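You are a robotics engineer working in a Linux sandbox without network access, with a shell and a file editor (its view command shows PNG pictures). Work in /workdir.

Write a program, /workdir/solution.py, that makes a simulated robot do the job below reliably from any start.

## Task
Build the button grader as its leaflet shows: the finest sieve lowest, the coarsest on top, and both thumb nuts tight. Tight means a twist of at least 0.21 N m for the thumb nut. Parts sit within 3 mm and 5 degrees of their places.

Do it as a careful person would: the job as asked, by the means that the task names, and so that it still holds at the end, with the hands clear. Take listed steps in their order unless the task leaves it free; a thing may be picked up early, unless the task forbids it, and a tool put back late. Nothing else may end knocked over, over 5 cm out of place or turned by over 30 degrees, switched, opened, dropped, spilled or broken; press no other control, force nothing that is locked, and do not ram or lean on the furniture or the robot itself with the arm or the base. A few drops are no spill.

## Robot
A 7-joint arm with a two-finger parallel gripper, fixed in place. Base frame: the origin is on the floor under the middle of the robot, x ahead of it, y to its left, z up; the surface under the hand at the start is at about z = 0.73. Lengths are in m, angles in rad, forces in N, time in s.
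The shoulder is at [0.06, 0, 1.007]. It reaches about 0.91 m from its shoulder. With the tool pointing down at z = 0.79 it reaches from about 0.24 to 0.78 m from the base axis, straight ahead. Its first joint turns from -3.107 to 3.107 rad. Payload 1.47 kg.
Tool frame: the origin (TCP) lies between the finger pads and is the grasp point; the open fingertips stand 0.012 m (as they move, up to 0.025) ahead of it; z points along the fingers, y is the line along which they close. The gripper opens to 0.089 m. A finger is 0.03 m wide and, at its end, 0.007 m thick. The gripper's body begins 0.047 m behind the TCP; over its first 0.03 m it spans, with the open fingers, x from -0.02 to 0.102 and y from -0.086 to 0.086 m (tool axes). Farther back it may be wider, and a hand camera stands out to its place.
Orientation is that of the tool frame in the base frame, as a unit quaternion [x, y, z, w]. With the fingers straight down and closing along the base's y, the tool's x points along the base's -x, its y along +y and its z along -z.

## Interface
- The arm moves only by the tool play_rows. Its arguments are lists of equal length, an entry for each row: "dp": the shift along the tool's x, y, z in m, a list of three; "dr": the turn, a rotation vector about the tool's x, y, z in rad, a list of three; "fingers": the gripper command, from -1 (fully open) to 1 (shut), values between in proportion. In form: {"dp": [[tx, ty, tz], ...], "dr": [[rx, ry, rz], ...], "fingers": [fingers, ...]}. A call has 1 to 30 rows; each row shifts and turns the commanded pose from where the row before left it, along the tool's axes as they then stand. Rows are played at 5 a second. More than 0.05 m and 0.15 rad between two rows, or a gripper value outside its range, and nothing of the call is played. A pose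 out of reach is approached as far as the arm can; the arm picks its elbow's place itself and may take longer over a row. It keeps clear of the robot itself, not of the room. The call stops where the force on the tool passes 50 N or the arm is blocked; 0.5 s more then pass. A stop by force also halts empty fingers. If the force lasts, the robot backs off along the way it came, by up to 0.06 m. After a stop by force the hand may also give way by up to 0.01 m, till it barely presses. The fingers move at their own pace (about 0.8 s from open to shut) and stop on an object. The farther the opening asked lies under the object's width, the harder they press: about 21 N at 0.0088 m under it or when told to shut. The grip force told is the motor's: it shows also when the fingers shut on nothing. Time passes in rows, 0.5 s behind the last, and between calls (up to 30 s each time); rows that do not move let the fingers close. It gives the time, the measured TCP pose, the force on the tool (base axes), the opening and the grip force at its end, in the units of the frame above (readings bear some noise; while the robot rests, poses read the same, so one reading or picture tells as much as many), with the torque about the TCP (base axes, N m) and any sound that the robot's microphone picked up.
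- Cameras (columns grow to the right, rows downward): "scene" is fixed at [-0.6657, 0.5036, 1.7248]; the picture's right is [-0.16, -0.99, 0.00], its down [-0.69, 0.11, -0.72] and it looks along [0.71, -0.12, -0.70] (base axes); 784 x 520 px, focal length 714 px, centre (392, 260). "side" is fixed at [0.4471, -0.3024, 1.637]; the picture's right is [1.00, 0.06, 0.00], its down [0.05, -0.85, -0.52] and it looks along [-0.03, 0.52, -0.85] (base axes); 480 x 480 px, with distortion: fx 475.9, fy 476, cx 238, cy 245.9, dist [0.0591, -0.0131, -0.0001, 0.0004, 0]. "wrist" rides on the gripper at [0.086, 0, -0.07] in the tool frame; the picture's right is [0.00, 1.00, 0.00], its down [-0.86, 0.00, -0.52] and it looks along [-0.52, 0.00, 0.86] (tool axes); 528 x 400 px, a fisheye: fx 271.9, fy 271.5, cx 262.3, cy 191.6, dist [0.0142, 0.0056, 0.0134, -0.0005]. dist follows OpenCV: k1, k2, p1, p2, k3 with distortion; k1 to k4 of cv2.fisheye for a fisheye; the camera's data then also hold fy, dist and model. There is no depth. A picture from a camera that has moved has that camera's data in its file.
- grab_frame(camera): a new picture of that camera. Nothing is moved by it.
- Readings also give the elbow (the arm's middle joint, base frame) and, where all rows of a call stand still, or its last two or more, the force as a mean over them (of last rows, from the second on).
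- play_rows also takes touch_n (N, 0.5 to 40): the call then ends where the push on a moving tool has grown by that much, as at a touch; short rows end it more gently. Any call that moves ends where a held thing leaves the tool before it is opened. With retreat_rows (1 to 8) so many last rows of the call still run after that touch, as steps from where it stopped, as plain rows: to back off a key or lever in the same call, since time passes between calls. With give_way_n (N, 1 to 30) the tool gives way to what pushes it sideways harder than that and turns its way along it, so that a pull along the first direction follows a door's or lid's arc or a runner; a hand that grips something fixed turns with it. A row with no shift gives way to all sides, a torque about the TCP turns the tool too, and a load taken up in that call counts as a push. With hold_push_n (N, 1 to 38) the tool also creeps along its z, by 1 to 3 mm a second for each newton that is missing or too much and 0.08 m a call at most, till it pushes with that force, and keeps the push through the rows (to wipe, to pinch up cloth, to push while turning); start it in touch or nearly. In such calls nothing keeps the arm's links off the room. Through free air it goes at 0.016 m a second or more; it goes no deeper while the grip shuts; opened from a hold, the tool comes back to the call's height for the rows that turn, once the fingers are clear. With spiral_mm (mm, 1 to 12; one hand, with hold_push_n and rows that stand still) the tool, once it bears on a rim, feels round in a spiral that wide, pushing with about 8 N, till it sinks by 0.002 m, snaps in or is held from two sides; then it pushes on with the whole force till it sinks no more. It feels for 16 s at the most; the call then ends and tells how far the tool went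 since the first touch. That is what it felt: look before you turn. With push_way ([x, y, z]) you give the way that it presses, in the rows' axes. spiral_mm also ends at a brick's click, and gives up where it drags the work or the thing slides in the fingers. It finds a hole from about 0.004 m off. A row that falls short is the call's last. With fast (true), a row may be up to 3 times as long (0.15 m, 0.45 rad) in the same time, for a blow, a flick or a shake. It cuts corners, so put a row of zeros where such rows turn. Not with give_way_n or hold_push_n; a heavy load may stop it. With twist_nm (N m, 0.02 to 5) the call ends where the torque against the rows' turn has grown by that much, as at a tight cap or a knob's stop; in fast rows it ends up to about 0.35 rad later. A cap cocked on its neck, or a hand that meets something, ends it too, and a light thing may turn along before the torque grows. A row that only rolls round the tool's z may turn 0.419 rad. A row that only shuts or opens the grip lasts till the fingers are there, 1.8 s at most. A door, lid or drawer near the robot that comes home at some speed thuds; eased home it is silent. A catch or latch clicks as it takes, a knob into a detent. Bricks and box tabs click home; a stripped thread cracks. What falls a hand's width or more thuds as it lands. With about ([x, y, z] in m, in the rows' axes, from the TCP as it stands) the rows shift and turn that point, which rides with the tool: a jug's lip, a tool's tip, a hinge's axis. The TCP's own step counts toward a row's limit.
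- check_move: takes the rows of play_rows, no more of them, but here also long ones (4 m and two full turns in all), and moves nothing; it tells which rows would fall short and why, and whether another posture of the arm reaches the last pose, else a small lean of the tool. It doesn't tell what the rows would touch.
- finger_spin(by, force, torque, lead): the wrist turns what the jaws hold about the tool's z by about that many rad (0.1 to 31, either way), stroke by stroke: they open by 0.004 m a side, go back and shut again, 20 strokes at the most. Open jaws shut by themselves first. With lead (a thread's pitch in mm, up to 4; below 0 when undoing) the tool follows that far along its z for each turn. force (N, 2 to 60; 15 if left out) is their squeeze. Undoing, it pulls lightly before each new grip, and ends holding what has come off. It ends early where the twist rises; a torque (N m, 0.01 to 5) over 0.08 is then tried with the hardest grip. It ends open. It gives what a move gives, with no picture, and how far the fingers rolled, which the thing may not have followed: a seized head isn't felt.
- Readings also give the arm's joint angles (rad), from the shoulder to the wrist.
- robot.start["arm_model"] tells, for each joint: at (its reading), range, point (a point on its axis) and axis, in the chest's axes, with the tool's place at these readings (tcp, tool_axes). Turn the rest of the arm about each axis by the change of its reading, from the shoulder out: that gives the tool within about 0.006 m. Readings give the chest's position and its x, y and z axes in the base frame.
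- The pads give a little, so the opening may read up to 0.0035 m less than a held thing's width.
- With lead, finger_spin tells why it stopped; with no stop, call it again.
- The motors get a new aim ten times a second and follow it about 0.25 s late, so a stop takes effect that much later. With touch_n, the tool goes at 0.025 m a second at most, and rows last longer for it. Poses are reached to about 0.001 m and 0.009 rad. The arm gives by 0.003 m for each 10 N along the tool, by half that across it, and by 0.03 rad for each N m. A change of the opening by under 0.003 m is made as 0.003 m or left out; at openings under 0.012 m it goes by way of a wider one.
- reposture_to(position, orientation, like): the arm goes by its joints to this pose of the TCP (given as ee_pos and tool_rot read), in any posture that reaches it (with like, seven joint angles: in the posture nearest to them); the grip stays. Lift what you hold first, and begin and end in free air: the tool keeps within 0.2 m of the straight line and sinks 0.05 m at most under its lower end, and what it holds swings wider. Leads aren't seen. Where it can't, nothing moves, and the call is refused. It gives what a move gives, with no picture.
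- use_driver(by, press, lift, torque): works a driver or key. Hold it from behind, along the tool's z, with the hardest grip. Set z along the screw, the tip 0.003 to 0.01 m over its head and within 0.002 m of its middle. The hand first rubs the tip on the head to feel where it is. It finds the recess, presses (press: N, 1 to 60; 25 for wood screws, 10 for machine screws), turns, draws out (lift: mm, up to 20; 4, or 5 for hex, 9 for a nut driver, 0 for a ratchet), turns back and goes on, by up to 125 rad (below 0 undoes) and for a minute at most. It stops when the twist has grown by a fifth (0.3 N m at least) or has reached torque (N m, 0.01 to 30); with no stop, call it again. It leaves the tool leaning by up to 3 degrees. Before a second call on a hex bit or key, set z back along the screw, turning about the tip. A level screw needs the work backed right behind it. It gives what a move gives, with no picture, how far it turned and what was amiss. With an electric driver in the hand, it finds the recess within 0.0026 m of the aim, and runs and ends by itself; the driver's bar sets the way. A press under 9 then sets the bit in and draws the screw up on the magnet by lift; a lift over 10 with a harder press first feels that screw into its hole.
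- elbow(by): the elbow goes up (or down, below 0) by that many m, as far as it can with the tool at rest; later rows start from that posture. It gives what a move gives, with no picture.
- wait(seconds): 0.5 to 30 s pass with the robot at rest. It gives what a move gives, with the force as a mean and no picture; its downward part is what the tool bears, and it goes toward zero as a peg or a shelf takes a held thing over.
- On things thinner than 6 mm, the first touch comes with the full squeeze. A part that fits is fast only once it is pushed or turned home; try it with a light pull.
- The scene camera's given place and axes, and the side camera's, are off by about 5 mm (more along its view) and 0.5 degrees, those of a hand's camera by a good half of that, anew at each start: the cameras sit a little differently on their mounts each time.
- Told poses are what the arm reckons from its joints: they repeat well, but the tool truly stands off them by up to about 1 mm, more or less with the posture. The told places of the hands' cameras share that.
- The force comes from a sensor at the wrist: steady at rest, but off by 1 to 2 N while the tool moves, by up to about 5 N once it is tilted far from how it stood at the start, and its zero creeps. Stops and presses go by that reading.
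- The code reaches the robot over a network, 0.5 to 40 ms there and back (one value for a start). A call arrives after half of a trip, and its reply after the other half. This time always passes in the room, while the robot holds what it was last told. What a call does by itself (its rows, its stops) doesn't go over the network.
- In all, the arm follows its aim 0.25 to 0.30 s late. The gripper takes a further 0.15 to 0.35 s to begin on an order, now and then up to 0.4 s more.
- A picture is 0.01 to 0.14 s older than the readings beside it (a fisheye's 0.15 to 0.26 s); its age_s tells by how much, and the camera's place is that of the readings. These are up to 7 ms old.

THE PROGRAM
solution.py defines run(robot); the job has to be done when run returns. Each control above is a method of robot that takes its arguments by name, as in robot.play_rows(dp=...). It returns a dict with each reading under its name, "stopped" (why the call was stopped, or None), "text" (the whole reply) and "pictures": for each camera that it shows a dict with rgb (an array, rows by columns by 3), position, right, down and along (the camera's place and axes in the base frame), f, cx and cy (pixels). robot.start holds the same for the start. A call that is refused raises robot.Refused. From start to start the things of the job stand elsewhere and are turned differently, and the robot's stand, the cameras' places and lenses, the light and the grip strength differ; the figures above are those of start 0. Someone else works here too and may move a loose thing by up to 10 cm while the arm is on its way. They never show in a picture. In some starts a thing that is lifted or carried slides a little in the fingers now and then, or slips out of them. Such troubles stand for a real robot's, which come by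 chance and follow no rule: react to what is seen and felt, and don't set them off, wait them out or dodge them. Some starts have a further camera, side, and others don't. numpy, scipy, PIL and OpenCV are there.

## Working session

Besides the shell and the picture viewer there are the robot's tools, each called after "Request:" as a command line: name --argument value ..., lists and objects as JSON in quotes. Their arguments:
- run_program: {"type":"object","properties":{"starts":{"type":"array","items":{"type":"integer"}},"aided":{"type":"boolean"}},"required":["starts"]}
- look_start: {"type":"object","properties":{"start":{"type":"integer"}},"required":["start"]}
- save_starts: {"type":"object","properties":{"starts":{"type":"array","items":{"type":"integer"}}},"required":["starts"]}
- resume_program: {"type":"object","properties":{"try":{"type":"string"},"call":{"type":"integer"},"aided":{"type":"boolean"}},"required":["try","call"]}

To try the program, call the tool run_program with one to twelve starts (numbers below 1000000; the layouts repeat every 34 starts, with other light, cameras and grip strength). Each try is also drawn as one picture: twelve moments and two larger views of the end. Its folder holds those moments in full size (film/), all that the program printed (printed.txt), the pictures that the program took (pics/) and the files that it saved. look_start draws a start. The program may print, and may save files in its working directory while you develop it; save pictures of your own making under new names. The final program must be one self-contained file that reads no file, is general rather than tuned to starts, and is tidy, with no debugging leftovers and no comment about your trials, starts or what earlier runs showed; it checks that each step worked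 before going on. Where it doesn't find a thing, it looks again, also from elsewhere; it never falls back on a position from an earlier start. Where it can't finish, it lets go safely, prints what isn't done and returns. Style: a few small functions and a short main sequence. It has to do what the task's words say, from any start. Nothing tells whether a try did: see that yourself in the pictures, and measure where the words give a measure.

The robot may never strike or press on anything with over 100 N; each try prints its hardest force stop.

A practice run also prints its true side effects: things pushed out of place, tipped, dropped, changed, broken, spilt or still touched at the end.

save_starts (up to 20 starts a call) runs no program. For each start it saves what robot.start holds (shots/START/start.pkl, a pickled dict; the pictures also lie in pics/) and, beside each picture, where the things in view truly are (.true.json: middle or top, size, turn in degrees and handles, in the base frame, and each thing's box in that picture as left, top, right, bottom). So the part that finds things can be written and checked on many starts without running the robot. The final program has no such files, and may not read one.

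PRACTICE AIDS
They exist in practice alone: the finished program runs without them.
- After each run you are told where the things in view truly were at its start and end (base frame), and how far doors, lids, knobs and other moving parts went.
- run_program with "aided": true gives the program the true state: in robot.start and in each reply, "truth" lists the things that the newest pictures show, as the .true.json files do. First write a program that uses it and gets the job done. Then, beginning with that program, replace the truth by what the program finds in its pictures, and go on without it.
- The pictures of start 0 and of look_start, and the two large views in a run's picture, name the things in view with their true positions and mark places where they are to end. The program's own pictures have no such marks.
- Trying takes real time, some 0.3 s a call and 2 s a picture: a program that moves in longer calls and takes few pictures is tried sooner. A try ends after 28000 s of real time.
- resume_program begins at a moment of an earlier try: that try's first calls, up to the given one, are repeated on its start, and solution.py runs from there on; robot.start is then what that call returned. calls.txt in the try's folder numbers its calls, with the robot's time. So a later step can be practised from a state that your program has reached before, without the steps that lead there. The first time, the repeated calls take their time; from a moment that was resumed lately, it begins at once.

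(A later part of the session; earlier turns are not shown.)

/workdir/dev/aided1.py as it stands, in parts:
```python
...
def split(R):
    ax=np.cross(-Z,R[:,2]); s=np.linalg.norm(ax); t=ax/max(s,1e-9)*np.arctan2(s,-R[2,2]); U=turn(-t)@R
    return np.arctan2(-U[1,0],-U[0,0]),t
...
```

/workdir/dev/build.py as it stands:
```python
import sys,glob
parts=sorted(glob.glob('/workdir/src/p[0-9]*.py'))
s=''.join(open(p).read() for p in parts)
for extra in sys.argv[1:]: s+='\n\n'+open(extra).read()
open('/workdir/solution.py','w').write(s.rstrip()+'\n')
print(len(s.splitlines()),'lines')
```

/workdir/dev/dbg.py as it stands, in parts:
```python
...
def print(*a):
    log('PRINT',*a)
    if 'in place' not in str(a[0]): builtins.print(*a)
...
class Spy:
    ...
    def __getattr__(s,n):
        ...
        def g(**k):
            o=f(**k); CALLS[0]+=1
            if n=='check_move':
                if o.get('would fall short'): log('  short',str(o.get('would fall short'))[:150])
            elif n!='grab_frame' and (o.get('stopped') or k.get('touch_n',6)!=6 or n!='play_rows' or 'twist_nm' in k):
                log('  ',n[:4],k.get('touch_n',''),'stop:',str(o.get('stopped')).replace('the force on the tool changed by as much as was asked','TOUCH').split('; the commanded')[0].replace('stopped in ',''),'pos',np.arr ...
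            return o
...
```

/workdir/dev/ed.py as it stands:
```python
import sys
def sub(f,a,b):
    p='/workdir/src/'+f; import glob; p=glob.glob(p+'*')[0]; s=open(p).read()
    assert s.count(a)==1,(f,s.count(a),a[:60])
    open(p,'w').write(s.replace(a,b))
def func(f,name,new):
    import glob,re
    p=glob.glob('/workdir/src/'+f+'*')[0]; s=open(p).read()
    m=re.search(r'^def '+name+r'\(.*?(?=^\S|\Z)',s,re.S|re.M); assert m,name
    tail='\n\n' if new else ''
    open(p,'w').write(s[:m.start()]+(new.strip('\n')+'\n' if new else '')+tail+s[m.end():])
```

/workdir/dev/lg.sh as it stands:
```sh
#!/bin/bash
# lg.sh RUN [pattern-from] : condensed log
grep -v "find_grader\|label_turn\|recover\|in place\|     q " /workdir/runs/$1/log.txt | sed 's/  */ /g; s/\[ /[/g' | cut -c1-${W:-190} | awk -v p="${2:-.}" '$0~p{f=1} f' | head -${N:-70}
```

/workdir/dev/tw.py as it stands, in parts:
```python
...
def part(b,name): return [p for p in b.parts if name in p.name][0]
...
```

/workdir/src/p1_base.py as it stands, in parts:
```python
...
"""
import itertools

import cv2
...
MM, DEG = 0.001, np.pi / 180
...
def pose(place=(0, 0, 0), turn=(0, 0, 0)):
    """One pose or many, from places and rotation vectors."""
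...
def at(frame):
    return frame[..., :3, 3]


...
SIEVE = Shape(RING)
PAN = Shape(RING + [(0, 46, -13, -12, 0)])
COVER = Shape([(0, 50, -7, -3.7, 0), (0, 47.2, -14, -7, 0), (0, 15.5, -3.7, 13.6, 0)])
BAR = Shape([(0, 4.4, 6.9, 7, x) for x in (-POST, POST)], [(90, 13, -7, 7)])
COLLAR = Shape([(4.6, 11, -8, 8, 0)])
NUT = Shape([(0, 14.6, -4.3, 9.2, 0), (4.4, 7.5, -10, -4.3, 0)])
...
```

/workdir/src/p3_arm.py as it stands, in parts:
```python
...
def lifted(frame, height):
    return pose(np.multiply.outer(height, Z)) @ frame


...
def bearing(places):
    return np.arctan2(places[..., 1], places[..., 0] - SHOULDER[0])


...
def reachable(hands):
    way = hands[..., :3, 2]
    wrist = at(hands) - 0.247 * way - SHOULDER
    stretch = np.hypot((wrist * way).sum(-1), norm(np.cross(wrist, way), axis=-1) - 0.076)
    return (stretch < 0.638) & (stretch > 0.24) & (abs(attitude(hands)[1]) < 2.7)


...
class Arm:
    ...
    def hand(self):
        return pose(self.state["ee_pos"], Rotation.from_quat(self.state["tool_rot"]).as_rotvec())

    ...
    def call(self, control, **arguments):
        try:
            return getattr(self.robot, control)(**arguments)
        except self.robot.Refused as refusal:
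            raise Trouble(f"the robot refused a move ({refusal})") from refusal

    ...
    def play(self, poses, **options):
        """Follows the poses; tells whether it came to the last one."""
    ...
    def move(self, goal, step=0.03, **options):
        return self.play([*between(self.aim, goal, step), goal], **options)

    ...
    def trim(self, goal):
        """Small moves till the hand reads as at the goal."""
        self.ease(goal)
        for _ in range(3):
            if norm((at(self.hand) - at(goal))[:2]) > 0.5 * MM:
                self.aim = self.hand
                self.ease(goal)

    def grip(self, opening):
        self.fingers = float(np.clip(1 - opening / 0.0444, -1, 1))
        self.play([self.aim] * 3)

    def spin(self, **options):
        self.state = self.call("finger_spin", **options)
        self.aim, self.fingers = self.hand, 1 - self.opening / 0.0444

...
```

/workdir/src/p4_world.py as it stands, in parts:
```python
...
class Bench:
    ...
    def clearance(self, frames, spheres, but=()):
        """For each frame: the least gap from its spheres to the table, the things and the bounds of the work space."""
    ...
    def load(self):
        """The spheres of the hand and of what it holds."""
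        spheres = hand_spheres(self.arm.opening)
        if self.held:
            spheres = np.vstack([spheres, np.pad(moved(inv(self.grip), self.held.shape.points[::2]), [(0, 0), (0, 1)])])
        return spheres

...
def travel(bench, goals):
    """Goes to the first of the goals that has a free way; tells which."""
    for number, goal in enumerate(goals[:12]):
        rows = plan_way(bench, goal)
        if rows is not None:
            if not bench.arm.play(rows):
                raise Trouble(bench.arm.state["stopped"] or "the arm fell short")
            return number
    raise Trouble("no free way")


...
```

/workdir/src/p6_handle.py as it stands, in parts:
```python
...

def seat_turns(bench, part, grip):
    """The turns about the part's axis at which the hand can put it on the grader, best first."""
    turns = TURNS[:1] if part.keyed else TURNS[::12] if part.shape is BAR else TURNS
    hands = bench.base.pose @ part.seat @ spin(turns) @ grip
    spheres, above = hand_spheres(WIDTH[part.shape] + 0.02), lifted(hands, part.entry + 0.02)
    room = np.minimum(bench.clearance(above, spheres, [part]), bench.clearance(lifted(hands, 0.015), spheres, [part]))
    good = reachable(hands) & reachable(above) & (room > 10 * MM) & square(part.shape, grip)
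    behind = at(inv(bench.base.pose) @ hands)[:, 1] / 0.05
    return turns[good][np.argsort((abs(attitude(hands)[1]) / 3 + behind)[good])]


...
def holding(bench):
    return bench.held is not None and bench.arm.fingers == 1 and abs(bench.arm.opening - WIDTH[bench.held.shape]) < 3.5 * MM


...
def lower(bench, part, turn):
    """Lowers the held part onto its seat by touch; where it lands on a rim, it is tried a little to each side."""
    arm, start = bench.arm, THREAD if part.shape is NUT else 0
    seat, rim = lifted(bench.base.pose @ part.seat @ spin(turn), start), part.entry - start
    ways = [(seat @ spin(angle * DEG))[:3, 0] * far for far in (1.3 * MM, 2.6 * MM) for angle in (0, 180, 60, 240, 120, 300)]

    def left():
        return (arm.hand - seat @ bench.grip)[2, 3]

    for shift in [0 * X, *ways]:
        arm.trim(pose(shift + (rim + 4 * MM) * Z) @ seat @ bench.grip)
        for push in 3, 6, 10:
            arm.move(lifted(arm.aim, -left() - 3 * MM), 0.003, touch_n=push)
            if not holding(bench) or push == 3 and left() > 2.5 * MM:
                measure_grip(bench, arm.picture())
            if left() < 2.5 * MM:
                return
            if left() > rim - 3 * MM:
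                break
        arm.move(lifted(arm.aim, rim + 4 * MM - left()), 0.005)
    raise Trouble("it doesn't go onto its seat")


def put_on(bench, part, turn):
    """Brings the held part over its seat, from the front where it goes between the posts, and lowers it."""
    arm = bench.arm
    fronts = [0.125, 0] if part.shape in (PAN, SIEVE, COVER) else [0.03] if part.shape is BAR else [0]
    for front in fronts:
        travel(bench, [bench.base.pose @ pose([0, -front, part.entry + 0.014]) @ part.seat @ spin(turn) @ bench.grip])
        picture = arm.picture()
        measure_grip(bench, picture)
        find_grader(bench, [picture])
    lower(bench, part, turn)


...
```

Request:
run_program --starts '[19]' --aided true

```text
start 19: the program ran to its end; ended at 105 s after 111 calls; force stops 0; side effects: none; picture: runs/019_start19/film.png
truly, at the start (base frame, m): catch pan middle [0.5, -0.383, 0.751], turned 101.0 degrees; blue sieve middle [0.338, 0.256, 0.753], turned -114.0 degrees; green sieve middle [0.553, -0.155, 0.753], turned -2.0 degrees; yellow sieve middle [0.525, 0.37, 0.753], turned -90.0 degrees; orange sieve middle [0.337, -0.138, 0.753], turned 87.0 degrees; red sieve middle [0.525, 0.235, 0.753], turned -90.0 degrees; sieve cover middle [0.388, 0.419, 0.753], turned 142.0 degrees; clamp bar middle [0.345, 0.05, 0.758], turned -90.0 degrees; spacer collar middle [0.406, -0.393, 0.741], turned 3.0 degrees; spacer collar middle [0.414, -0.35, 0.747], turned -178.0 degrees; thumb nut middle [0.321, -0.262, 0.749], turned -179.0 degrees; thumb nut middle [0.316, -0.33, 0.749], turned -29.0 degrees
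truly, at the end (base frame, m): catch pan middle [0.5, -0.383, 0.751], turned 101.0 degrees; blue sieve middle [0.338, 0.256, 0.753], turned -114.0 degrees; green sieve middle [0.553, -0.155, 0.753], turned -2.0 degrees; yellow sieve middle [0.525, 0.37, 0.753], turned -90.0 degrees; orange sieve middle [0.337, -0.138, 0.753], turned 87.0 degrees; red sieve middle [0.525, 0.235, 0.753], turned -90.0 degrees; sieve cover middle [0.388, 0.419, 0.753], turned 142.0 degrees; clamp bar middle [0.345, 0.05, 0.758], turned -90.0 degrees; spacer collar middle [0.406, -0.393, 0.741], turned 3.0 degrees; spacer collar middle [0.414, -0.35, 0.747], turned -178.0 degrees; thumb nut middle [0.321, -0.262, 0.749], turned -179.0 degrees; thumb nut middle [0.316, -0.33, 0.749], turned -29.0 degrees
{'at': [-0.83549, -0.27088, -0.00332, 2.22076, -0.00105, 1.19171, 2.30331], 'range': [[-3.05433, 3.05433], [-2.02458, 2.05949], [-3.05433, 3.05433], [-0.05236, 3.15905], [-3.05433, 3.05433], [-1.65806, 3.10669], [-3.05433, 3.05433]], 'point': [[0.06, 0.0, 0.0], [0.06, 0.0, 0.0], [0.0074, 0.0582, 0.2823], [0.0412, 0.0205, 0.2964], [0.2731, -0.2374, 0.2416], [0.2731, -0.2374, 0.2416], [0.3239, -0.2939, 0.1446]], 'axis': [[0.0, 0.0, 1.0], [0.7417, 0.6708, 0.0], [-0.1795, 0.1985, 0.9635], [0.7437, 0.6685, 0.0009], [0.6213, -0.6907, -0.37], [0.7435, 0.6688, -0.0001], [0.0, -0.0001, -1.0]], 'slides': [False, False, False, False, False, False, False], 'tcp': [0.3239, -0.294, -0.0052], 'tool_axes': [[-1.0, 0.0, 0.0], [0.0, 1.0, -0.0001], [0.0, -0.0001, -1.0]]}
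0 0 0.17(0.10  at its end ) 0.14(0.09  at its end ) - - - 0.21(0.10  at its end )
0 90 0.16(0.09  at its end ) 0.14(0.09  at its end ) 0.14(0.15 robot's body) - 0.14(0.15 robot's body) 0.15(0.15 robot's body)
0 -90 0.19(0.12 robot's body) 0.14(0.09  at its end ) 0.14(0.15 robot's body) - 0.14(0.15 robot's body) 0.14(0.15 robot's body)
0 150 0.21(0.14 robot's body) 0.20(0.14 robot's body) 0.14(0.15 robot's body) - 0.22(0.12 robot's body) -
45 0 0.17(0.10  at its end ) 0.14(0.09  at its end ) - - - 0.21(0.10  at its end )
45 90 0.16(0.09  at its end ) 0.14(0.09  at its end ) 0.14(0.15 robot's body) - 0.15(0.15 robot's body) 0.15(0.15 robot's body)
45 -90 0.19(0.12 robot's body) 0.14(0.09  at its end ) 0.14(0.15 robot's body) - 0.14(0.15 robot's body) 0.16(0.16 robot's body)
45 150 0.20(0.13 robot's body) 0.18(0.13 robot's body) 0.15(0.16 robot's body) - 0.22(0.12 robot's body) -
80 0 0.20(0.13 robot's body) 0.14(0.09  at its end ) - - - 0.21(0.10  at its end )
80 90 0.19(0.12 robot's body) 0.14(0.09  at its end ) 0.14(0.15 robot's body) - 0.15(0.15 robot's body) 0.15(0.15 robot's body)
80 -90 0.19(0.12 robot's body) 0.14(0.09  at its end ) 0.15(0.16 robot's body) - 0.14(0.15 robot's body) 0.16(0.16 robot's body)
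80 150 0.20(0.13 robot's body) 0.18(0.13 robot's body) 0.14(0.15 robot's body) - 0.22(0.12 robot's body) -
```

```bash
cd /workdir/dev; python - <<'E'
from ed import *
sub('p3','(stretch > 0.24)','(stretch > 0.175)')
sub('p3','''    def spin(self''','''    def right_elbow(self):
        """Long moves let the elbow drift sideways; this brings it back up, by a step that hardly moves the hand."""
        joints = np.array(self.state["joint angles"])
        if abs(joints[2]) > 0.4:
            joints[:5:2] += ([bearing(at(self.aim)), 0, 0] - joints[:5:2]) * min(1, 0.9 / abs(joints[2]))
            with contextlib.suppress(Trouble):
                self.state = self.call("reposture_to", position=self.state["ee_pos"], orientation=self.state["tool_rot"], like=joints.tolist())
                self.aim = self.hand

    def spin(self''')
sub('p1','import itertools\n','import contextlib\nimport itertools\n')
sub('p4','''tells which."""
    for number''','''tells which."""
    if not bench.held and bench.clearance(bench.arm.aim[None], bench.load())[0] > 45 * MM:
        bench.arm.right_elbow()
    for number''')
sub('p6','''    good = reachable(hands) & reachable(above) &''','''    front = pose(-approach(part)[0] * bench.base.pose[:3, 1]) @ above
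    good = reachable(np.array([hands, above, front])).all(0) &''')
sub('p6','''def seat_turns(''','''def approach(part):
    """How far in front of its seat the part stops to be looked at; rings go between the posts from the front."""
    return [0.125, 0] if part.shape in (PAN, SIEVE, COVER) else [0.03] if part.shape is BAR else [0]


def seat_turns(''')
sub('p6','''    fronts = [0.125, 0] if part.shape in (PAN, SIEVE, COVER) else [0.03] if part.shape is BAR else [0]
    for front in fronts:''','''    for front in approach(part):''')
sub('p6','''"""Brings the held part over its seat, from the front where it goes between the posts, and lowers it."""''','''"""Brings the held part over its seat and lowers it."""''')
E
N=75 W=200 ./lg.sh 016_start26 "examine left collar" | grep -v "short"
```

```text
[c717 p126 cpu91] examine left collar at [672.5 -170. 738. ] tilt 0.0 yaw -59.8 | err [0.5 -0. 0. ] ttilt 0 tyaw -161.0
[c724 p127 cpu93] play 5 stop: None pos [673.3 -169.2 757.4] F [-0.4 0.2 0.5] Mz 0.010 w 42.5 t 763.4 
[c725 p127 cpu93] close_on left collar at [673.2 -169.3 738. ] tilt 0.1 yaw -59.4 | err [1.2 0.7 0. ] ttilt 0 tyaw -161.0 part-in-hand [0.1 -0. 19.3] lean 0.0 w 22.0 hand lean 0
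[c727 p128 cpu93] measure_grip left collar at [673.1 -168.2 776.9] tilt 0.4 yaw -62.0 | err [0.1 0.8 -0.1] ttilt 0 tyaw -161.0 part-in-hand [-0.1 -0.5 19.9] lean 0.3 w 22.0
[c731 p129 cpu94] measure_grip left collar at [441.3 334.9 975.8] tilt 1.3 yaw 31.1 | err [0.3 -0.1 -0.2] ttilt 0 tyaw -69.0 part-in-hand [0.2 -0.2 19.1] lean 1.5 w 22.0
[c735 p129 cpu94] play 3 stop: row 4: TOUCH pos [443.2 334.9 978.7] F [0. 0.1 0.7] Mz 0.000 w 22.0 t 781.5 
[c736 p130 cpu95] measure_grip left collar at [443.6 335.2 959.6] tilt 1.2 yaw 32.0 | err [-0.4 0.2 0.6] ttilt 1 tyaw -70.0 part-in-hand [0.1 0.3 19.1] lean 1.1 w 22.0
[c739 p130 cpu95] play 3 stop: row 4: TOUCH pos [442.7 335.6 978.3] F [-0.2 0.2 0.3] Mz -0.010 w 22.0 t 785.0 
[c740 p131 cpu95] measure_grip left collar at [443.6 336.1 959.9] tilt 1.0 yaw 32.3 | err [0.6 0.1 0.9] ttilt 1 tyaw -72.0 part-in-hand [0.7 0.1 18.4] lean 1.1 w 22.0
[c744 p131 cpu95] play 3 stop: row 4: TOUCH pos [440.7 334.4 979.1] F [1.4 0.8 1.1] Mz -0.010 w 22.0 t 789.5 
[c745 p132 cpu95] measure_grip left collar at [441.7 335. 960.3] tilt 0.9 yaw 31.0 | err [0.7 0. 0.3] ttilt 1 tyaw -75.0 part-in-hand [0.9 0.3 18.8] lean 1.7 w 22.0
[c751 p132 cpu95] play 3 stop: row 4: TOUCH pos [442.1 335.3 978.4] F [-0.2 0.3 0.7] Mz 0.000 w 22.0 t 795.6 
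[c752 p133 cpu95] measure_grip left collar at [443.5 336.3 960.2] tilt 1.9 yaw 28.0 | err [0.5 0.3 1.2] ttilt 2 tyaw -76.0 part-in-hand [1.1 0.4 18.2] lean 2.1 w 22.0
[c757 p133 cpu95] play 3 stop: row 4: TOUCH pos [442.4 333.5 978. ] F [0.3 0.9 0.4] Mz -0.020 w 22.0 t 800.8 
[c758 p134 cpu95] measure_grip left collar at [443.1 334.8 960.1] tilt 1.5 yaw 28.9 | err [1.1 0.8 1.1] ttilt 2 tyaw -75.0 part-in-hand [1.2 -0. 17.9] lean 0.2 w 22.0
[c762 p134 cpu95] play 3 stop: row 4: TOUCH pos [441.4 335.2 978.6] F [-0.1 -0.1 1. ] Mz -0.010 w 22.0 t 805.0 
[c763 p135 cpu95] measure_grip left collar at [442.2 335.9 960.4] tilt 1.9 yaw 29.2 | err [0.2 0.9 1.4] ttilt 0 tyaw -74.0 part-in-hand [1.1 0.1 18.2] lean 1.9 w 22.0
[c767 p135 cpu95] play 3 stop: row 4: TOUCH pos [443.1 333.3 978.9] F [-0.4 0.3 1. ] Mz -0.010 w 22.0 t 809.3 
[c768 p136 cpu95] measure_grip left collar at [443.8 334.8 960.5] tilt 1.8 yaw 31.1 | err [0.8 0.8 1.5] ttilt 2 tyaw -73.0 part-in-hand [1. -0.2 18.5] lean 0.8 w 22.0
[c772 p136 cpu95] play 3 stop: row 3: TOUCH pos [443.5 336.4 979.8] F [-0.3 -0.1 0.9] Mz -0.010 w 22.0 t 813.3 
[c773 p137 cpu95] measure_grip left collar at [444.5 337.1 961.3] tilt 1.3 yaw 28.9 | err [0.5 0.1 1.3] ttilt 1 tyaw -75.0 part-in-hand [1.1 0.1 18.5] lean 1.7 w 22.0
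[c776 p137 cpu95] play 3 stop: row 4: TOUCH pos [440.6 333.6 979.3] F [0.6 0.6 1.2] Mz -0.010 w 22.0 t 816.8 
[c777 p138 cpu95] measure_grip left collar at [441.5 334.8 960.9] tilt 1.5 yaw 29.7 | err [0.5 0.8 0.9] ttilt 2 tyaw -74.0 part-in-hand [1. -0.3 18.4] lean 0.7 w 22.0
[c781 p138 cpu95] play 3 stop: row 3: TOUCH pos [442. 336.7 979.1] F [-0.3 -0.3 0.8] Mz -0.010 w 22.0 t 820.9 
[c782 p139 cpu95] measure_grip left collar at [442.9 337.5 961.1] tilt 0.4 yaw 27.8 | err [0.9 0.5 1.1] ttilt 1 tyaw -73.0 part-in-hand [1. -0.2 18. ] lean 0.7 w 22.0
[c787 p139 cpu95] play 3 stop: row 3: TOUCH pos [442.3 332.6 980.6] F [-0.1 0.3 1. ] Mz -0.010 w 22.0 t 825.8 
[c788 p140 cpu95] measure_grip left collar at [443.1 332.9 961.8] tilt 2.1 yaw 31.0 | err [0.1 0.9 0.8] ttilt 1 tyaw -71.0 part-in-hand [0.8 0.2 18.8] lean 1.8 w 22.0
[c792 p140 cpu95] play 3 stop: row 4: TOUCH pos [439.9 335.2 979.4] F [0.4 -0.9 1.2] Mz -0.020 w 22.0 t 829.9 
[c793 p141 cpu96] measure_grip left collar at [441.1 336. 960.9] tilt 1.2 yaw 29.0 | err [0.1 0. 0.9] ttilt 2 tyaw -72.0 part-in-hand [0.8 0.3 18.5] lean 1.6 w 22.0
[c799 p141 cpu96] play 3 stop: row 4: TOUCH pos [443.7 333.2 978.9] F [-0.6 -0.1 0.7] Mz -0.010 w 22.0 t 836.1 
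[c800 p142 cpu96] measure_grip left collar at [444.2 334.6 960.6] tilt 1.0 yaw 26.4 | err [0.2 0.6 0.6] ttilt 2 tyaw -72.0 part-in-hand [0.9 -0.2 18.4] lean 2.8 w 22.0
[c801 p142 cpu96] lower TROUBLE it doesn't go onto its seat
[c801 p142 cpu96] PRINT left collar: it doesn't go onto its seat
[c804 p142 cpu96] play 3 stop: row 8: TOUCH pos [353.7 394.9 766.4] F [0.2 0. 0.8] Mz 0.000 w 21.3 t 843.0 
[c807 p142 cpu96] set_down 
[c817 p145 cpu97] examine left collar at [354.2 395.4 747. ] tilt 0.0 yaw -30.0 | err [0.2 0.4 0. ] ttilt 0 tyaw -43.0
[c824 p146 cpu101] play 5 stop: None pos [353.7 395. 767. ] F [-0.1 0.2 0.6] Mz 0.000 w 42.5 t 874.4 
[c825 p146 cpu101] close_on left collar at [354.3 395.6 747.8] tilt 0.1 yaw -29.8 | err [0.3 0.6 0.8] ttilt 0 tyaw -43.0 part-in-hand [0.8 0. 19.2] lean 0.0 w 22.0 hand lean 0
[c827 p147 cpu101] measure_grip left collar at [354.3 395.4 787.3] tilt 0.5 yaw -30.1 | err [0.3 0.4 1.3] ttilt 0 tyaw -43.0 part-in-hand [0.7 0.1 19.5] lean 0.6 w 22.0
[c830 p148 cpu101] measure_grip left collar at [441.9 334.2 974.2] tilt 0.7 yaw -29.0 | err [-0.1 0.2 0.2] ttilt 1 tyaw -43.0 part-in-hand [0.4 -0.3 19.9] lean 0.8 w 22.0
[c835 p148 cpu102] play 3 stop: row 12: TOUCH pos [442.5 335. 954.4] F [-0.5 0.1 0.1] Mz -0.010 w 22.0 t 889.9 
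[c835 p148 cpu102] lower 
[c839 p149 cpu103] confirm left collar True off [0.3 1.2 2.5 0. 0. 15. ] at [444.5 336.7 934.5] tilt 0.0 yaw -30.3 | err [1.5 1.7 2.5] ttilt 0 tyaw -51.0
[c848 p152 cpu105] examine right thumb nut at [735.2 -129.3 740.5] tilt 178.1 yaw 165.3 | err [0.2 0.7 0.5] ttilt 180 tyaw 60.0
[c855 p153 cpu106] play 5 stop: None pos [733.7 -134.5 760.6] F [-0.3 0.4 0.7] Mz -0.010 w 50.0 t 922.0 
[c856 p153 cpu106] close_on right thumb nut at [734.1 -130.1 739.8] tilt 177.7 yaw -179.5 | err [-0.9 -0.1 -0.2] ttilt 180 tyaw 60.0 part-in-hand [-0.9 -0. 21.3] lean 170.0 w 29.3 hand lean 10
[c858 p154 cpu106] measure_grip right thumb nut at [734.7 -128.9 780.9] tilt 176.8 yaw 41.0 | err [-0.3 0.1 0.9] ttilt 180 tyaw 60.0 part-in-hand [-1.8 -0.1 20.6] lean 173.1 w 29.3
[c861 p154 cpu106] play 3 stop: row 9: TOUCH pos [633.9 56.1 767.9] F [0. -0.3 1.7] Mz 0.010 w 29.3 t 934.8 
[c864 p154 cpu106] set_down 
[c873 p157 cpu108] examine right thumb nut at [645.9 56.4 754.2] tilt 87.2 yaw 1.1 | err [-0.1 0.4 0.2] ttilt 90 tyaw 92.0
[c880 p158 cpu108] play 5 stop: None pos [657.8 57. 771.7] F [-0.4 0.5 0.7] Mz 0.020 w 49.5 t 964.2 
[c881 p158 cpu108] close_on right thumb nut at [646.2 56.7 754.5] tilt 87.4 yaw 1.0 | err [0.2 0.7 0.5] ttilt 90 tyaw 92.0 part-in-hand [-6. -0. 20.] lean 70.0 w 28.8 hand lean 17
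[c883 p159 cpu108] measure_grip right thumb nut at [646.5 56.5 794.1] tilt 89.0 yaw 1.5 | err [0.5 -0.5 1.1] ttilt 90 tyaw 91.0 part-in-hand [-6.1 0. 20.1] lean 71.7 w 28.8
[c886 p159 cpu109] play 3 stop: row 8: TOUCH pos [635.6 57.2 768.9] F [-0.3 -0.6 2.4] Mz 0.020 w 28.8 t 974.9 
[c889 p159 cpu109] set_down 
[c898 p162 cpu110] examine right thumb nut at [650.4 57.2 749. ] tilt 0.0 yaw -29.9 | err [0.4 0.2 0. ] ttilt 0 tyaw 15.0
[c905 p163 cpu112] play 5 stop: None pos [649.5 56.7 768. ] F [-0.3 0.3 0.5] Mz 0.000 w 49.3 t 1003.6 
[c906 p163 cpu112] close_on right thumb nut at [650.5 57. 749. ] tilt 0.2 yaw -30.1 | err [0.5 -0. -0. ] ttilt 0 tyaw 15.0 part-in-hand [1. -0. 19.] lean 0.0 w 30.0 hand lean 0
[c908 p164 cpu112] measure_grip right thumb nut at [650.8 57.4 789.3] tilt 4.8 yaw -32.4 | err [0.8 0.4 1.3] ttilt 0 tyaw 15.0 part-in-hand [1.4 -0.1 18.2] lean 4.6 w 30.0
[c911 p165 cpu113] measure_grip right thumb nut at [547. 229.1 977.3] tilt 1.2 yaw -16.2 | err [1. 1.1 0.3] ttilt 5 tyaw 32.0 part-in-hand [1.3 -0.4 18.4] lean 3.7 w 30.0
[c915 p165 cpu113] play 3 stop: row 5: TOUCH pos [547.9 230.8 976.5] F [0.1 0.1 0.6] Mz 0.000 w 30.0 t 1017.9 
[c915 p165 cpu113] lower 
[c919 p165 cpu113] fing stop: None pos [547.5 230.4 974.7] F [-0.3 0.9 0.4] Mz -0.010 w 45.2 t 1086.9 
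[c920 p165 cpu113] fing stop: None pos [547. 230.1 972.3] F [-0.5 0.4 -0.4] Mz -0.020 w 45.2 t 1150.8 
[c921 p165 cpu114] fing stop: the twist at the wrist rose to the torque asked for pos [547.5 230.6 972.3] F [-0.2 0.4 0. ] Mz -0.020 w 45.5 t 1186.7 
[c921 p165 cpu114] tighten 
[c925 p166 cpu114] confirm right thumb nut True off [-0.3 0.7 1.8 0. 0. 69.5] at [547.9 231.9 951.8] tilt 0.0 yaw 24.5 | err [0.9 0.9 1.8] ttilt 0 tyaw 15.0
[c934 p169 cpu116] examine left thumb nut at [638.6 -37.3 749. ] tilt 0.0 yaw 0.2 | err [-0.4 -0.3 0. ] ttilt 0 tyaw -89.0
[c941 p170 cpu117] play 5 stop: None pos [638.2 -37. 768. ] F [-0.4 0.5 0.4] Mz -0.010 w 49.5 t 1217.1 
[c942 p170 cpu117] close_on left thumb nut at [638. -37.2 748.4] tilt 0.2 yaw 0.2 | err [-1. -0.2 -0.6] ttilt 0 tyaw -89.0 part-in-hand [-0.1 -0. 19.6] lean 0.0 w 30.0 hand lean 0
[c944 p171 cpu117] measure_grip left thumb nut at [637.6 -36.9 788. ] tilt 3.5 yaw 0.6 | err [-0.4 0.1 -0. ] ttilt 0 tyaw -89.0 part-in-hand [-0.2 0.1 19.5] lean 3.6 w 30.0
[c947 p172 cpu118] measure_grip left thumb nut at [441.2 335.1 976.3] tilt 2.1 yaw 45.0 | err [-0.8 0.1 -0.7] ttilt 3 tyaw -44.0 part-in-hand [-0.2 -0.2 19.7] lean 1.6 w 30.0
[c951 p172 cpu118] play 3 stop: row 5: TOUCH pos [442.7 335.7 976.6] F [-0.6 0.3 0.3] Mz 0.000 w 30.0 t 1232.6 
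[c951 p172 cpu118] lower 
[c955 p172 cpu118] fing stop: None pos [442.6 335.3 973.4] F [-0.3 0.1 0.5] Mz -0.010 w 45.2 t 1300.7 
```

```bash
cd /workdir/dev; for r in 016_start2 016_start24 016_start26 015_start26 012_start1; do echo $r; awk '/play 3 stop/{n++} /close_on/{n=0; nm=$5" "$6} /\] lower/{printf "%s:%d%s; ", nm, n, ($0~/TROUBLE/?"!":"")} END{print ""}' ../runs/$r/log.txt; done
cat > x2.py <<'E'
def run(robot):
    np.set_printoptions(precision=1,suppress=True)
    arm=Arm(robot); arm.fingers=1.0; h0=arm.hand
    for dx,dy in [(0,0),(1.5,0),(-2,0),(0,2.5),(-1,-2.5),(-3.5,0.5)]:
        arm.trim(pose([dx*MM,dy*MM,0.004])@h0)
        arm.move(lifted(arm.aim,-0.008),0.003,touch_n=3); a=arm.hand; t=arm.state['time_s']
        arm.play([arm.aim]*2,hold_push_n=4,spiral_mm=4)
        s=arm.state; print(dx,dy,at(a)/MM,'->',at(arm.hand)/MM,'dt %.1f'%(s['time_s']-t),s['ft_force'],s['stopped'],'|',s['text'].split('elbow')[-1][24:330].replace('\n',' ') if dx==0 and dy==0 else '')
        arm.aim=arm.hand; arm.move(lifted(arm.aim,h0[2,3]+0.004-arm.aim[2,3]),0.005)
        g=robot.grab_frame(camera='wrist'); print('   ',[(x['name'][:6],x['centre'],x.get('tilt')) for x in g['truth'] if x['name'] in('grader base','clamp bar') or x['name']=='spacer collar' and x['centre'][2]>.95])
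E
cat ../src/p1_base.py ../src/p2_vision.py ../src/p3_arm.py x2.py > ../solution.py
```

```text
016_start2
catch pan:1; blue sieve:1; green sieve:1; yellow sieve:1; orange sieve:1; red sieve:1; cover at:1; clamp bar:1; right collar:1; left collar:2; right thumb:3; left thumb:1; 
016_start24
catch pan:1; blue sieve:1; green sieve:1; yellow sieve:1; orange sieve:1; red sieve:1; cover at:1; clamp bar:1; right collar:1; left collar:1; right thumb:7; left thumb:1; 
016_start26
catch pan:1; blue sieve:1; green sieve:2; yellow sieve:1; orange sieve:1; red sieve:1; cover at:1; clamp bar:2; right collar:1; left collar:13!; left collar:1; right thumb:1; left thumb:1; 
015_start26
catch pan:1; blue sieve:1; green sieve:1; yellow sieve:1; orange sieve:13!; orange sieve:13!; orange sieve:6; red sieve:1; cover at:1; clamp bar:1; right collar:1; 
012_start1
catch pan:0; blue sieve:0; green sieve:0; yellow sieve:0; orange sieve:0; red sieve:0; cover at:0; clamp bar:0; clamp bar:0!; clamp bar:0; clamp bar:0; right collar:0; left collar:0; right thumb:0; left thumb:0; 
```

Request:
resume_program --try "016_start26" --call 735 --aided true

```text
start 26: the program ran to its end; ended at 805 s after 39 calls; force stops 0; side effects: none; picture: runs/020_start26/film.png
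truly, at the start (base frame, m): catch pan middle [0.791, 0.059, 0.753], turned 16.0 degrees; blue sieve middle [0.276, 0.301, 0.753], turned -44.0 degrees; green sieve middle [0.643, 0.17, 0.753], turned -45.0 degrees; yellow sieve middle [0.286, 0.527, 0.753], turned -45.0 degrees; orange sieve middle [0.498, 0.035, 0.753], turned -79.0 degrees; red sieve middle [0.382, 0.431, 0.753], turned -45.0 degrees; sieve cover middle [0.154, 0.453, 0.753], turned -143.0 degrees; clamp bar middle [0.385, 0.173, 0.758], turned -45.0 degrees; spacer collar middle [0.759, -0.073, 0.738], turned -16.0 degrees; spacer collar middle [0.672, -0.17, 0.738], turned -161.0 degrees; thumb nut middle [0.639, -0.037, 0.749], turned -89.0 degrees; thumb nut middle [0.735, -0.13, 0.74], turned 60.0 degrees; grader base middle [0.495, 0.283, 0.846], turned -45.0 degrees; grader board middle [0.46, 0.247, 0.74], turned -45.0 degrees
truly, at the end (base frame, m): catch pan middle [0.495, 0.282, 0.769], turned -1.0 degrees; blue sieve middle [0.276, 0.301, 0.753], turned -44.0 degrees; green sieve middle [0.643, 0.17, 0.753], turned -45.0 degrees; yellow sieve middle [0.286, 0.527, 0.753], turned -45.0 degrees; orange sieve middle [0.498, 0.035, 0.753], turned -79.0 degrees; red sieve middle [0.382, 0.431, 0.753], turned -45.0 degrees; sieve cover middle [0.154, 0.453, 0.753], turned -143.0 degrees; clamp bar middle [0.385, 0.173, 0.758], turned -45.0 degrees; spacer collar middle [0.759, -0.073, 0.738], turned -16.0 degrees; spacer collar middle [0.672, -0.17, 0.738], turned -161.0 degrees; thumb nut middle [0.639, -0.037, 0.749], turned -89.0 degrees; thumb nut middle [0.735, -0.13, 0.74], turned 60.0 degrees
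0 0 [ 264.3  363.9 1269.6] -> [ 272.8  407.7 1202.6] dt 12.6 [-0.1, 0.4, 0.7] None |  joints allow a turn about the tool's z of: [5.934, 0.0] chest position: [-0.0, 0.0, 1.007] chest axes: [[1.0, 0.0, 0.0], [0.0, 1.0, 0.0], [0.0, 0.0, 1.0]]
    [('clamp ', [0.385, 0.173, 0.758], 0)]
1.5 0 [ 265.9  363.7 1269.5] -> [ 274.   407.7 1203. ] dt 12.6 [-0.1, 0.5, 0.4] None | 
    [('clamp ', [0.385, 0.173, 0.758], 0)]
-2 0 [ 261.8  364.1 1269.4] -> [ 270.1  406.8 1202.8] dt 12.6 [-0.3, 0.5, 0.3] None | 
    [('clamp ', [0.385, 0.173, 0.758], 0)]
0 2.5 [ 265.   366.2 1268.9] -> [ 272.4  409.9 1203.1] dt 12.5 [-0.1, 0.7, 0.5] None | 
    [('clamp ', [0.385, 0.173, 0.758], 0)]
-1 -2.5 [ 263.3  361.6 1269.5] -> [ 271.3  405.6 1203.1] dt 12.5 [0.0, 0.4, 0.6] None | 
    [('clamp ', [0.385, 0.173, 0.758], 0)]
-3.5 0.5 [ 260.8  364.4 1269.4] -> [ 268.5  407.6 1202.9] dt 12.5 [-0.1, 0.5, 0.8] None | 
    [('clamp ', [0.385, 0.173, 0.758], 0)]
```

```bash
cd /workdir/runs; wc -l 016_start26/calls.txt 020_start26/calls.txt; sed -n 733,737p 016_start26/calls.txt | cut -c1-150; head -3 020_start26/calls.txt | cut -c1-150; grep -n "right thumb nut\|play 3" 016_start24/log.txt | cut -c1-170 | tail -32
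```

```text
  962 016_start26/calls.txt
  774 020_start26/calls.txt
 1736 total
733 779.3 s play_rows
734 780.2 s play_rows
735 781.5 s play_rows
736 781.6 s grab_frame
737 782.8 s play_rows
1 1.1 s play_rows
2 5.5 s play_rows
3 5.5 s grab_frame
159:[c214 p57 cpu44]    play 3 stop: row 6: TOUCH pos [520.7 434.  876.2] F [-0.1  0.4 -0.4] Mz -0.010 w 5.6 t 327.8 
186:[c255 p68 cpu50]    play 3 stop: row 6: TOUCH pos [576.  376.6 896.6] F [ 0.4  0.3 -0.1] Mz -0.010 w 5.3 t 390.7 
208:[c283 p75 cpu53]    play 3 stop: row 5: TOUCH pos [530.7 388.6 921.7] F [0.1 0.  0. ] Mz -0.020 w 31.2 t 435.0 
226:[c309 p81 cpu56]    play 3 stop: row 12: TOUCH pos [530.4 388.8 955.6] F [-0.5 -0.3 -2.2] Mz -0.030 w 26.0 t 473.2 
243:[c337 p88 cpu59]    play 3 stop: row 8: TOUCH pos [649.8  94.4 771. ] F [-0.4  0.2 -0.3] Mz -0.070 w 21.1 t 519.8 
256:[c367 p94 cpu64]    play 3 stop: row 8: TOUCH pos [582.5 336.8 965.7] F [-0.4  0.4 -1.1] Mz -0.020 w 22.1 t 566.1 
277:[c398 p102 cpu69]    play 3 stop: row 13: TOUCH pos [477.  439.9 951.1] F [-0.1  0.2  0. ] Mz -0.020 w 22.1 t 612.8 
285:[c412 p106 cpu72] examine right thumb nut at [739.1 -14.2 740.1] tilt 9.8 yaw -40.8 | err [ 0.1 -1.2 -0.9] ttilt 12 tyaw 148.0
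288:[c420 p107 cpu73] close_on right thumb nut at [738.7 -14.3 740.1] tilt 9.6 yaw -40.6 | err [-0.3 -1.3 -0.9] ttilt 12 tyaw 148.0 part-in-hand [-8.1 -0.  18.7] lean 10.
290:[c422 p108 cpu73] measure_grip right thumb nut at [738.  -13.8 781.8] tilt 14.5 yaw -41.0 | err [-1.   0.2  0.8] ttilt 13 tyaw 149.0 part-in-hand [-8.5 -0.2 16.7] lea
292:[c424 p108 cpu73] PRINT right thumb nut: stopped in row 6: the held thing left the tool; the commanded pose is now the measured one
297:      right thumb nut at [796.6  61.8 750. ] tilt 0.0 yaw 0.0 | err [ 1.6 -0.2  1. ] ttilt 0 tyaw 141.0
300:[c446 p114 cpu77] examine right thumb nut at [794.8  62.5 749. ] tilt 0.0 yaw -89.9 | err [-0.2  0.5  0. ] ttilt 0 tyaw 141.0
303:[c454 p115 cpu78] close_on right thumb nut at [794.   61.2 748.8] tilt 0.1 yaw -89.8 | err [-1.  -0.8 -0.2] ttilt 0 tyaw 141.0 part-in-hand [ 0.6  0.  19.3] lean 10.0
305:[c456 p116 cpu78] measure_grip right thumb nut at [794.8  61.6 788.6] tilt 2.2 yaw -90.7 | err [-0.2 -0.4 -0.4] ttilt 1 tyaw 141.0 part-in-hand [ 1.   0.1 19.3] lean 
307:[c459 p117 cpu78] measure_grip right thumb nut at [582.1 336.9 976.1] tilt 0.8 yaw -74.0 | err [ 0.1 -1.1  0.1] ttilt 2 tyaw 157.0 part-in-hand [ 1.1 -0.1 18.9] lean 
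310:[c464 p117 cpu79]    play 3 stop: row 4: TOUCH pos [578.2 333.1 980. ] F [-0.6  0.2 -1.5] Mz -0.050 w 29.5 t 716.1 
312:[c465 p118 cpu79] measure_grip right thumb nut at [582.  335.7 960.5] tilt 1.4 yaw -72.5 | err [-1.  -1.3 -1.5] ttilt 2 tyaw 156.0 part-in-hand [ 0.4  0.1 20. ] lean 
313:[c468 p118 cpu79]    play 3 stop: row 4: TOUCH pos [578.5 332.2 981.4] F [-0.7  0.3 -0.2] Mz -0.040 w 29.5 t 719.6 
315:[c469 p119 cpu79] measure_grip right thumb nut at [582.7 334.8 962.6] tilt 0.7 yaw -73.3 | err [-1.3 -0.2 -0.4] ttilt 3 tyaw 154.0 part-in-hand [ 0.5 -0.4 19.4] lean 
316:[c472 p119 cpu79]    play 3 stop: row 4: TOUCH pos [578.  335.9 981.4] F [-0.4  0.3 -0.2] Mz -0.040 w 29.5 t 723.0 
318:[c473 p120 cpu79] measure_grip right thumb nut at [582.5 338.1 962.6] tilt 0.7 yaw -74.1 | err [-0.5 -0.9 -0.4] ttilt 2 tyaw 153.0 part-in-hand [ 0.8 -0.  19.4] lean 
319:[c476 p120 cpu79]    play 3 stop: row 4: TOUCH pos [578.6 333.2 981.5] F [-0.7  0.1 -0.2] Mz -0.040 w 29.5 t 726.2 
321:[c477 p121 cpu79] measure_grip right thumb nut at [582.9 335.2 962.7] tilt 1.3 yaw -75.6 | err [-1.1 -0.8 -0.3] ttilt 3 tyaw 152.0 part-in-hand [ 0.3 -0.1 19.4] lean 
322:[c483 p121 cpu79]    play 3 stop: row 4: TOUCH pos [577.7 334.5 980.1] F [-0.5 -0.2 -0.7] Mz -0.040 w 29.5 t 732.3 
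324:[c484 p122 cpu79] measure_grip right thumb nut at [581.7 336.6 960.9] tilt 1.1 yaw -74.3 | err [-1.3 -0.4 -1.1] ttilt 2 tyaw 153.0 part-in-hand [ 0.4 -0.1 19.8] lean 
325:[c487 p122 cpu79]    play 3 stop: row 4: TOUCH pos [578.7 335.2 981.5] F [-0.8  0.3  0.2] Mz -0.050 w 29.5 t 735.9 
327:[c488 p123 cpu79] measure_grip right thumb nut at [583.2 337.3 962.9] tilt 0.1 yaw -74.6 | err [-0.8 -0.7 -0.1] ttilt 2 tyaw 153.0 part-in-hand [ 0.6  0.1 19.2] lean 
328:[c492 p123 cpu79]    play 3 stop: row 6: TOUCH pos [576.8 333.8 976. ] F [-0.6  0.2 -0.5] Mz -0.060 w 29.5 t 740.4 
337:[c501 p124 cpu80] confirm right thumb nut True off [ 0.4  0.   0.8  0.   0.  60.6] at [583.  336.  950.8] tilt 0.0 yaw 15.7 | err [ 0.  -0.   0.8] ttilt 0 tyaw 134.0
338:[c501 p124 cpu80] PRINT right thumb nut: in place
364:[c559 p138 cpu92]    play 3 stop: row 5: TOUCH pos [478.2 440.5 977.3] F [-1.3  0.9 -0.3] Mz -0.020 w 29.3 t 1011.2 
```

```bash
cd /workdir/runs; grep -n "collar\|play 3" 016_start2/log.txt | cut -c1-170 | tail -14 | head -12
```

```text
248:[c337 p87 cpu61] examine left collar at [603.3 210.6 747. ] tilt 0.0 yaw -0.0 | err [-0.7 -0.4  0. ] ttilt 0 tyaw -146.0
251:[c345 p88 cpu65] close_on left collar at [602.5 210.8 748. ] tilt 0.3 yaw -0.1 | err [-1.5 -0.2  1. ] ttilt 0 tyaw -146.0 part-in-hand [-0.2 -0.  18.9] lean 0.0 w 21.
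253:[c347 p89 cpu65] measure_grip left collar at [603.  211.1 788.3] tilt 0.6 yaw -0.8 | err [-1.   0.1  1.3] ttilt 0 tyaw -146.0 part-in-hand [ 0.1  0.1 18.4] lean 0.8 w
255:[c350 p90 cpu65] measure_grip left collar at [440.8 475.8 973.6] tilt 0.6 yaw 32.1 | err [-0.2 -0.2  1.6] ttilt 1 tyaw -115.0 part-in-hand [ 0.7 -0.1 17.9] lean 0.6 w
258:[c353 p90 cpu66]    play 3 stop: row 3: TOUCH pos [440.4 475.7 979.4] F [0.7 0.2 0.4] Mz -0.010 w 21.6 t 538.7 
260:[c354 p91 cpu66] measure_grip left collar at [440.9 476.2 961.7] tilt 1.6 yaw 28.8 | err [-0.1  0.2  1.7] ttilt 1 tyaw -116.0 part-in-hand [ 0.7 -0.2 17.7] lean 1.0 w
261:[c359 p91 cpu66]    play 3 stop: row 11: TOUCH pos [440.8 475.9 955.9] F [ 1.2 -0.3 -0.3] Mz 0.000 w 21.6 t 545.3 
263:[c360 p92 cpu66] measure_grip left collar at [441.4 476.9 938.4] tilt 0.7 yaw 33.3 | err [-0.6 -0.1  2.4] ttilt 0 tyaw -114.0 part-in-hand [ 1.  -0.1 17.5] lean 0.6 w
269:[c365 p93 cpu67] confirm left collar True off [-0.6  1.3  2.4  0.   0.  77.7] at [441.8 476.4 934.4] tilt 0.0 yaw 33.3 | err [-0.2 -0.6  2.4] ttilt 0 tyaw -114.0
270:[c365 p93 cpu67] PRINT left collar: in place
282:[c391 p99 cpu70]    play 3 stop: row 4: TOUCH pos [547.8 372.7 982.4] F [ 0.1  0.4 -0.3] Mz -0.020 w 29.7 t 595.1 
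285:[c395 p100 cpu70]    play 3 stop: row 3: TOUCH pos [546.8 373.2 983.9] F [0.8 0.5 0.6] Mz 0.000 w 29.7 t 598.1 
```

Request:
resume_program --try "016_start2" --call 353 --aided true

```text
start 2: the program ran to its end; ended at 627 s after 32 calls; force stops 0; side effects: grader collar1 is still touched; picture: runs/021_start2/film.png
truly, at the start (base frame, m): catch pan middle [0.832, 0.256, 0.752], turned -106.0 degrees; blue sieve middle [0.229, 0.423, 0.753], turned -122.0 degrees; green sieve middle [0.643, 0.311, 0.753], turned -45.0 degrees; yellow sieve middle [0.286, 0.668, 0.753], turned -45.0 degrees; orange sieve middle [0.503, 0.178, 0.753], turned -126.0 degrees; red sieve middle [0.382, 0.573, 0.753], turned -45.0 degrees; sieve cover middle [0.127, 0.566, 0.753], turned 3.0 degrees; clamp bar middle [0.385, 0.315, 0.758], turned -45.0 degrees; spacer collar middle [0.665, 0.011, 0.747], turned -21.0 degrees; spacer collar middle [0.604, 0.211, 0.747], turned -146.0 degrees; thumb nut middle [0.563, 0.106, 0.749], turned 147.0 degrees; thumb nut middle [0.786, 0.154, 0.749], turned 114.0 degrees
truly, at the end (base frame, m): catch pan middle [0.495, 0.425, 0.769], turned -104.0 degrees; blue sieve middle [0.495, 0.424, 0.79], turned -44.0 degrees; green sieve middle [0.495, 0.424, 0.811], turned -45.0 degrees; yellow sieve middle [0.495, 0.424, 0.832], turned -46.0 degrees; orange sieve middle [0.495, 0.424, 0.853], turned -46.0 degrees; red sieve middle [0.495, 0.425, 0.874], turned -45.0 degrees; sieve cover middle [0.495, 0.424, 0.895], turned -42.0 degrees; clamp bar middle [0.495, 0.425, 0.917], turned -44.0 degrees; spacer collar middle [0.547, 0.372, 0.932], turned 25.0 degrees; spacer collar middle [0.442, 0.477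, 0.964], turned -116.0 degrees; thumb nut middle [0.563, 0.106, 0.749], turned 147.0 degrees; thumb nut middle [0.786, 0.154, 0.749], turned 114.0 degrees; grader base middle [0.495, 0.424, 0.846], turned -45.0 degrees; grader board middle [0.46, 0.389, 0.74], turned -45.0 degrees; button grader leaflet middle [0.72, 0.589, 0.863], turned -40.0 degrees
0 0 [440.9 475.6 975.2] -> [441.7 475.4 952.2] dt 19.5 [-0.1, 1.9, 3.1] None | joints allow a turn about the tool's z of: [2.967, -3.665] the tool went since the first touch: [0.0008, -0.0006, -0.0001] chest position: [0.0, 0.0, 1.0072] chest axes: [[1.0, 0.0, 0.0001], [0.0, 1.0, 0.0], [-0.0001, 0.0, 1.0]]
    [('clamp ', [0.495, 0.425, 0.917], 0), ('spacer', [0.444, 0.474, 0.961], 0), ('grader', [0.495, 0.424, 0.846], 0)]
1.5 0 [442.2 475.9 975.4] -> [441.  476.1 952. ] dt 13.1 [0.5, -0.1, 0.8] stopped in row 2: it sank and bears again, or is held from two sides; the commanded pose is now the measured one | 
    [('clamp ', [0.495, 0.425, 0.917], 0), ('spacer', [0.442, 0.477, 0.963], 0), ('grader', [0.495, 0.424, 0.846], 0)]
-2 0 [438.3 476.2 980.8] -> [441.  476.7 952.3] dt 6.7 [0.3, -0.5, 0.9] stopped in row 2: it sank and bears again, or is held from two sides; the commanded pose is now the measured one | 
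    [('clamp ', [0.495, 0.425, 0.917], 0), ('spacer', [0.442, 0.477, 0.964], 1), ('grader', [0.495, 0.424, 0.846], 0)]
0 2.5 [440.9 477.6 980. ] -> [441.7 476.4 951.9] dt 6.4 [0.3, -0.2, 0.5] stopped in row 2: it sank and bears again, or is held from two sides; the commanded pose is now the measured one | 
    [('clamp ', [0.495, 0.425, 0.917], 0), ('spacer', [0.443, 0.478, 0.963], 1), ('grader', [0.495, 0.424, 0.846], 0)]
-1 -2.5 [440.1 473.8 981. ] -> [441.7 475.6 951.9] dt 6.9 [0.2, -0.2, 0.5] stopped in row 2: it sank and bears again, or is held from two sides; the commanded pose is now the measured one | 
    [('clamp ', [0.495, 0.425, 0.917], 0), ('spacer', [0.443, 0.477, 0.964], 1), ('grader', [0.495, 0.424, 0.846], 0)]
-3.5 0.5 [437.2 476.7 981. ] -> [440.8 476.3 952. ] dt 7.5 [0.3, -0.4, 0.7] stopped in row 2: it sank and bears again, or is held from two sides; the commanded pose is now the measured one | 
    [('clamp ', [0.495, 0.425, 0.917], 0), ('spacer', [0.442, 0.477, 0.964], 1), ('grader', [0.495, 0.424, 0.846], 0)]
```

```bash
cd /workdir/dev; python - <<'E'
from ed import *
sub('p3','''    def grip(self''','''    def feel(self):
        """Presses down lightly and circles till what the hand holds sinks into place."""
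        self.play([self.aim] * 2, hold_push_n=4, spiral_mm=4, push_way=(-Z @ self.aim[:3, :3]).tolist())
        self.aim = self.hand

    def grip(self''')
sub('p6','''            if not holding(bench) or push == 3''','''            if part.shape in (COLLAR, NUT) and holding(bench) and left() > rim - 3 * MM:
                arm.feel()
            if not holding(bench) or push == 3''')
E
sed -i "s/k.get('touch_n',6)!=6 or/k.get('touch_n',6)!=6 or 'spiral_mm' in k or/" dbg.py; python build.py dbg.py
```

```text
1216 lines
```

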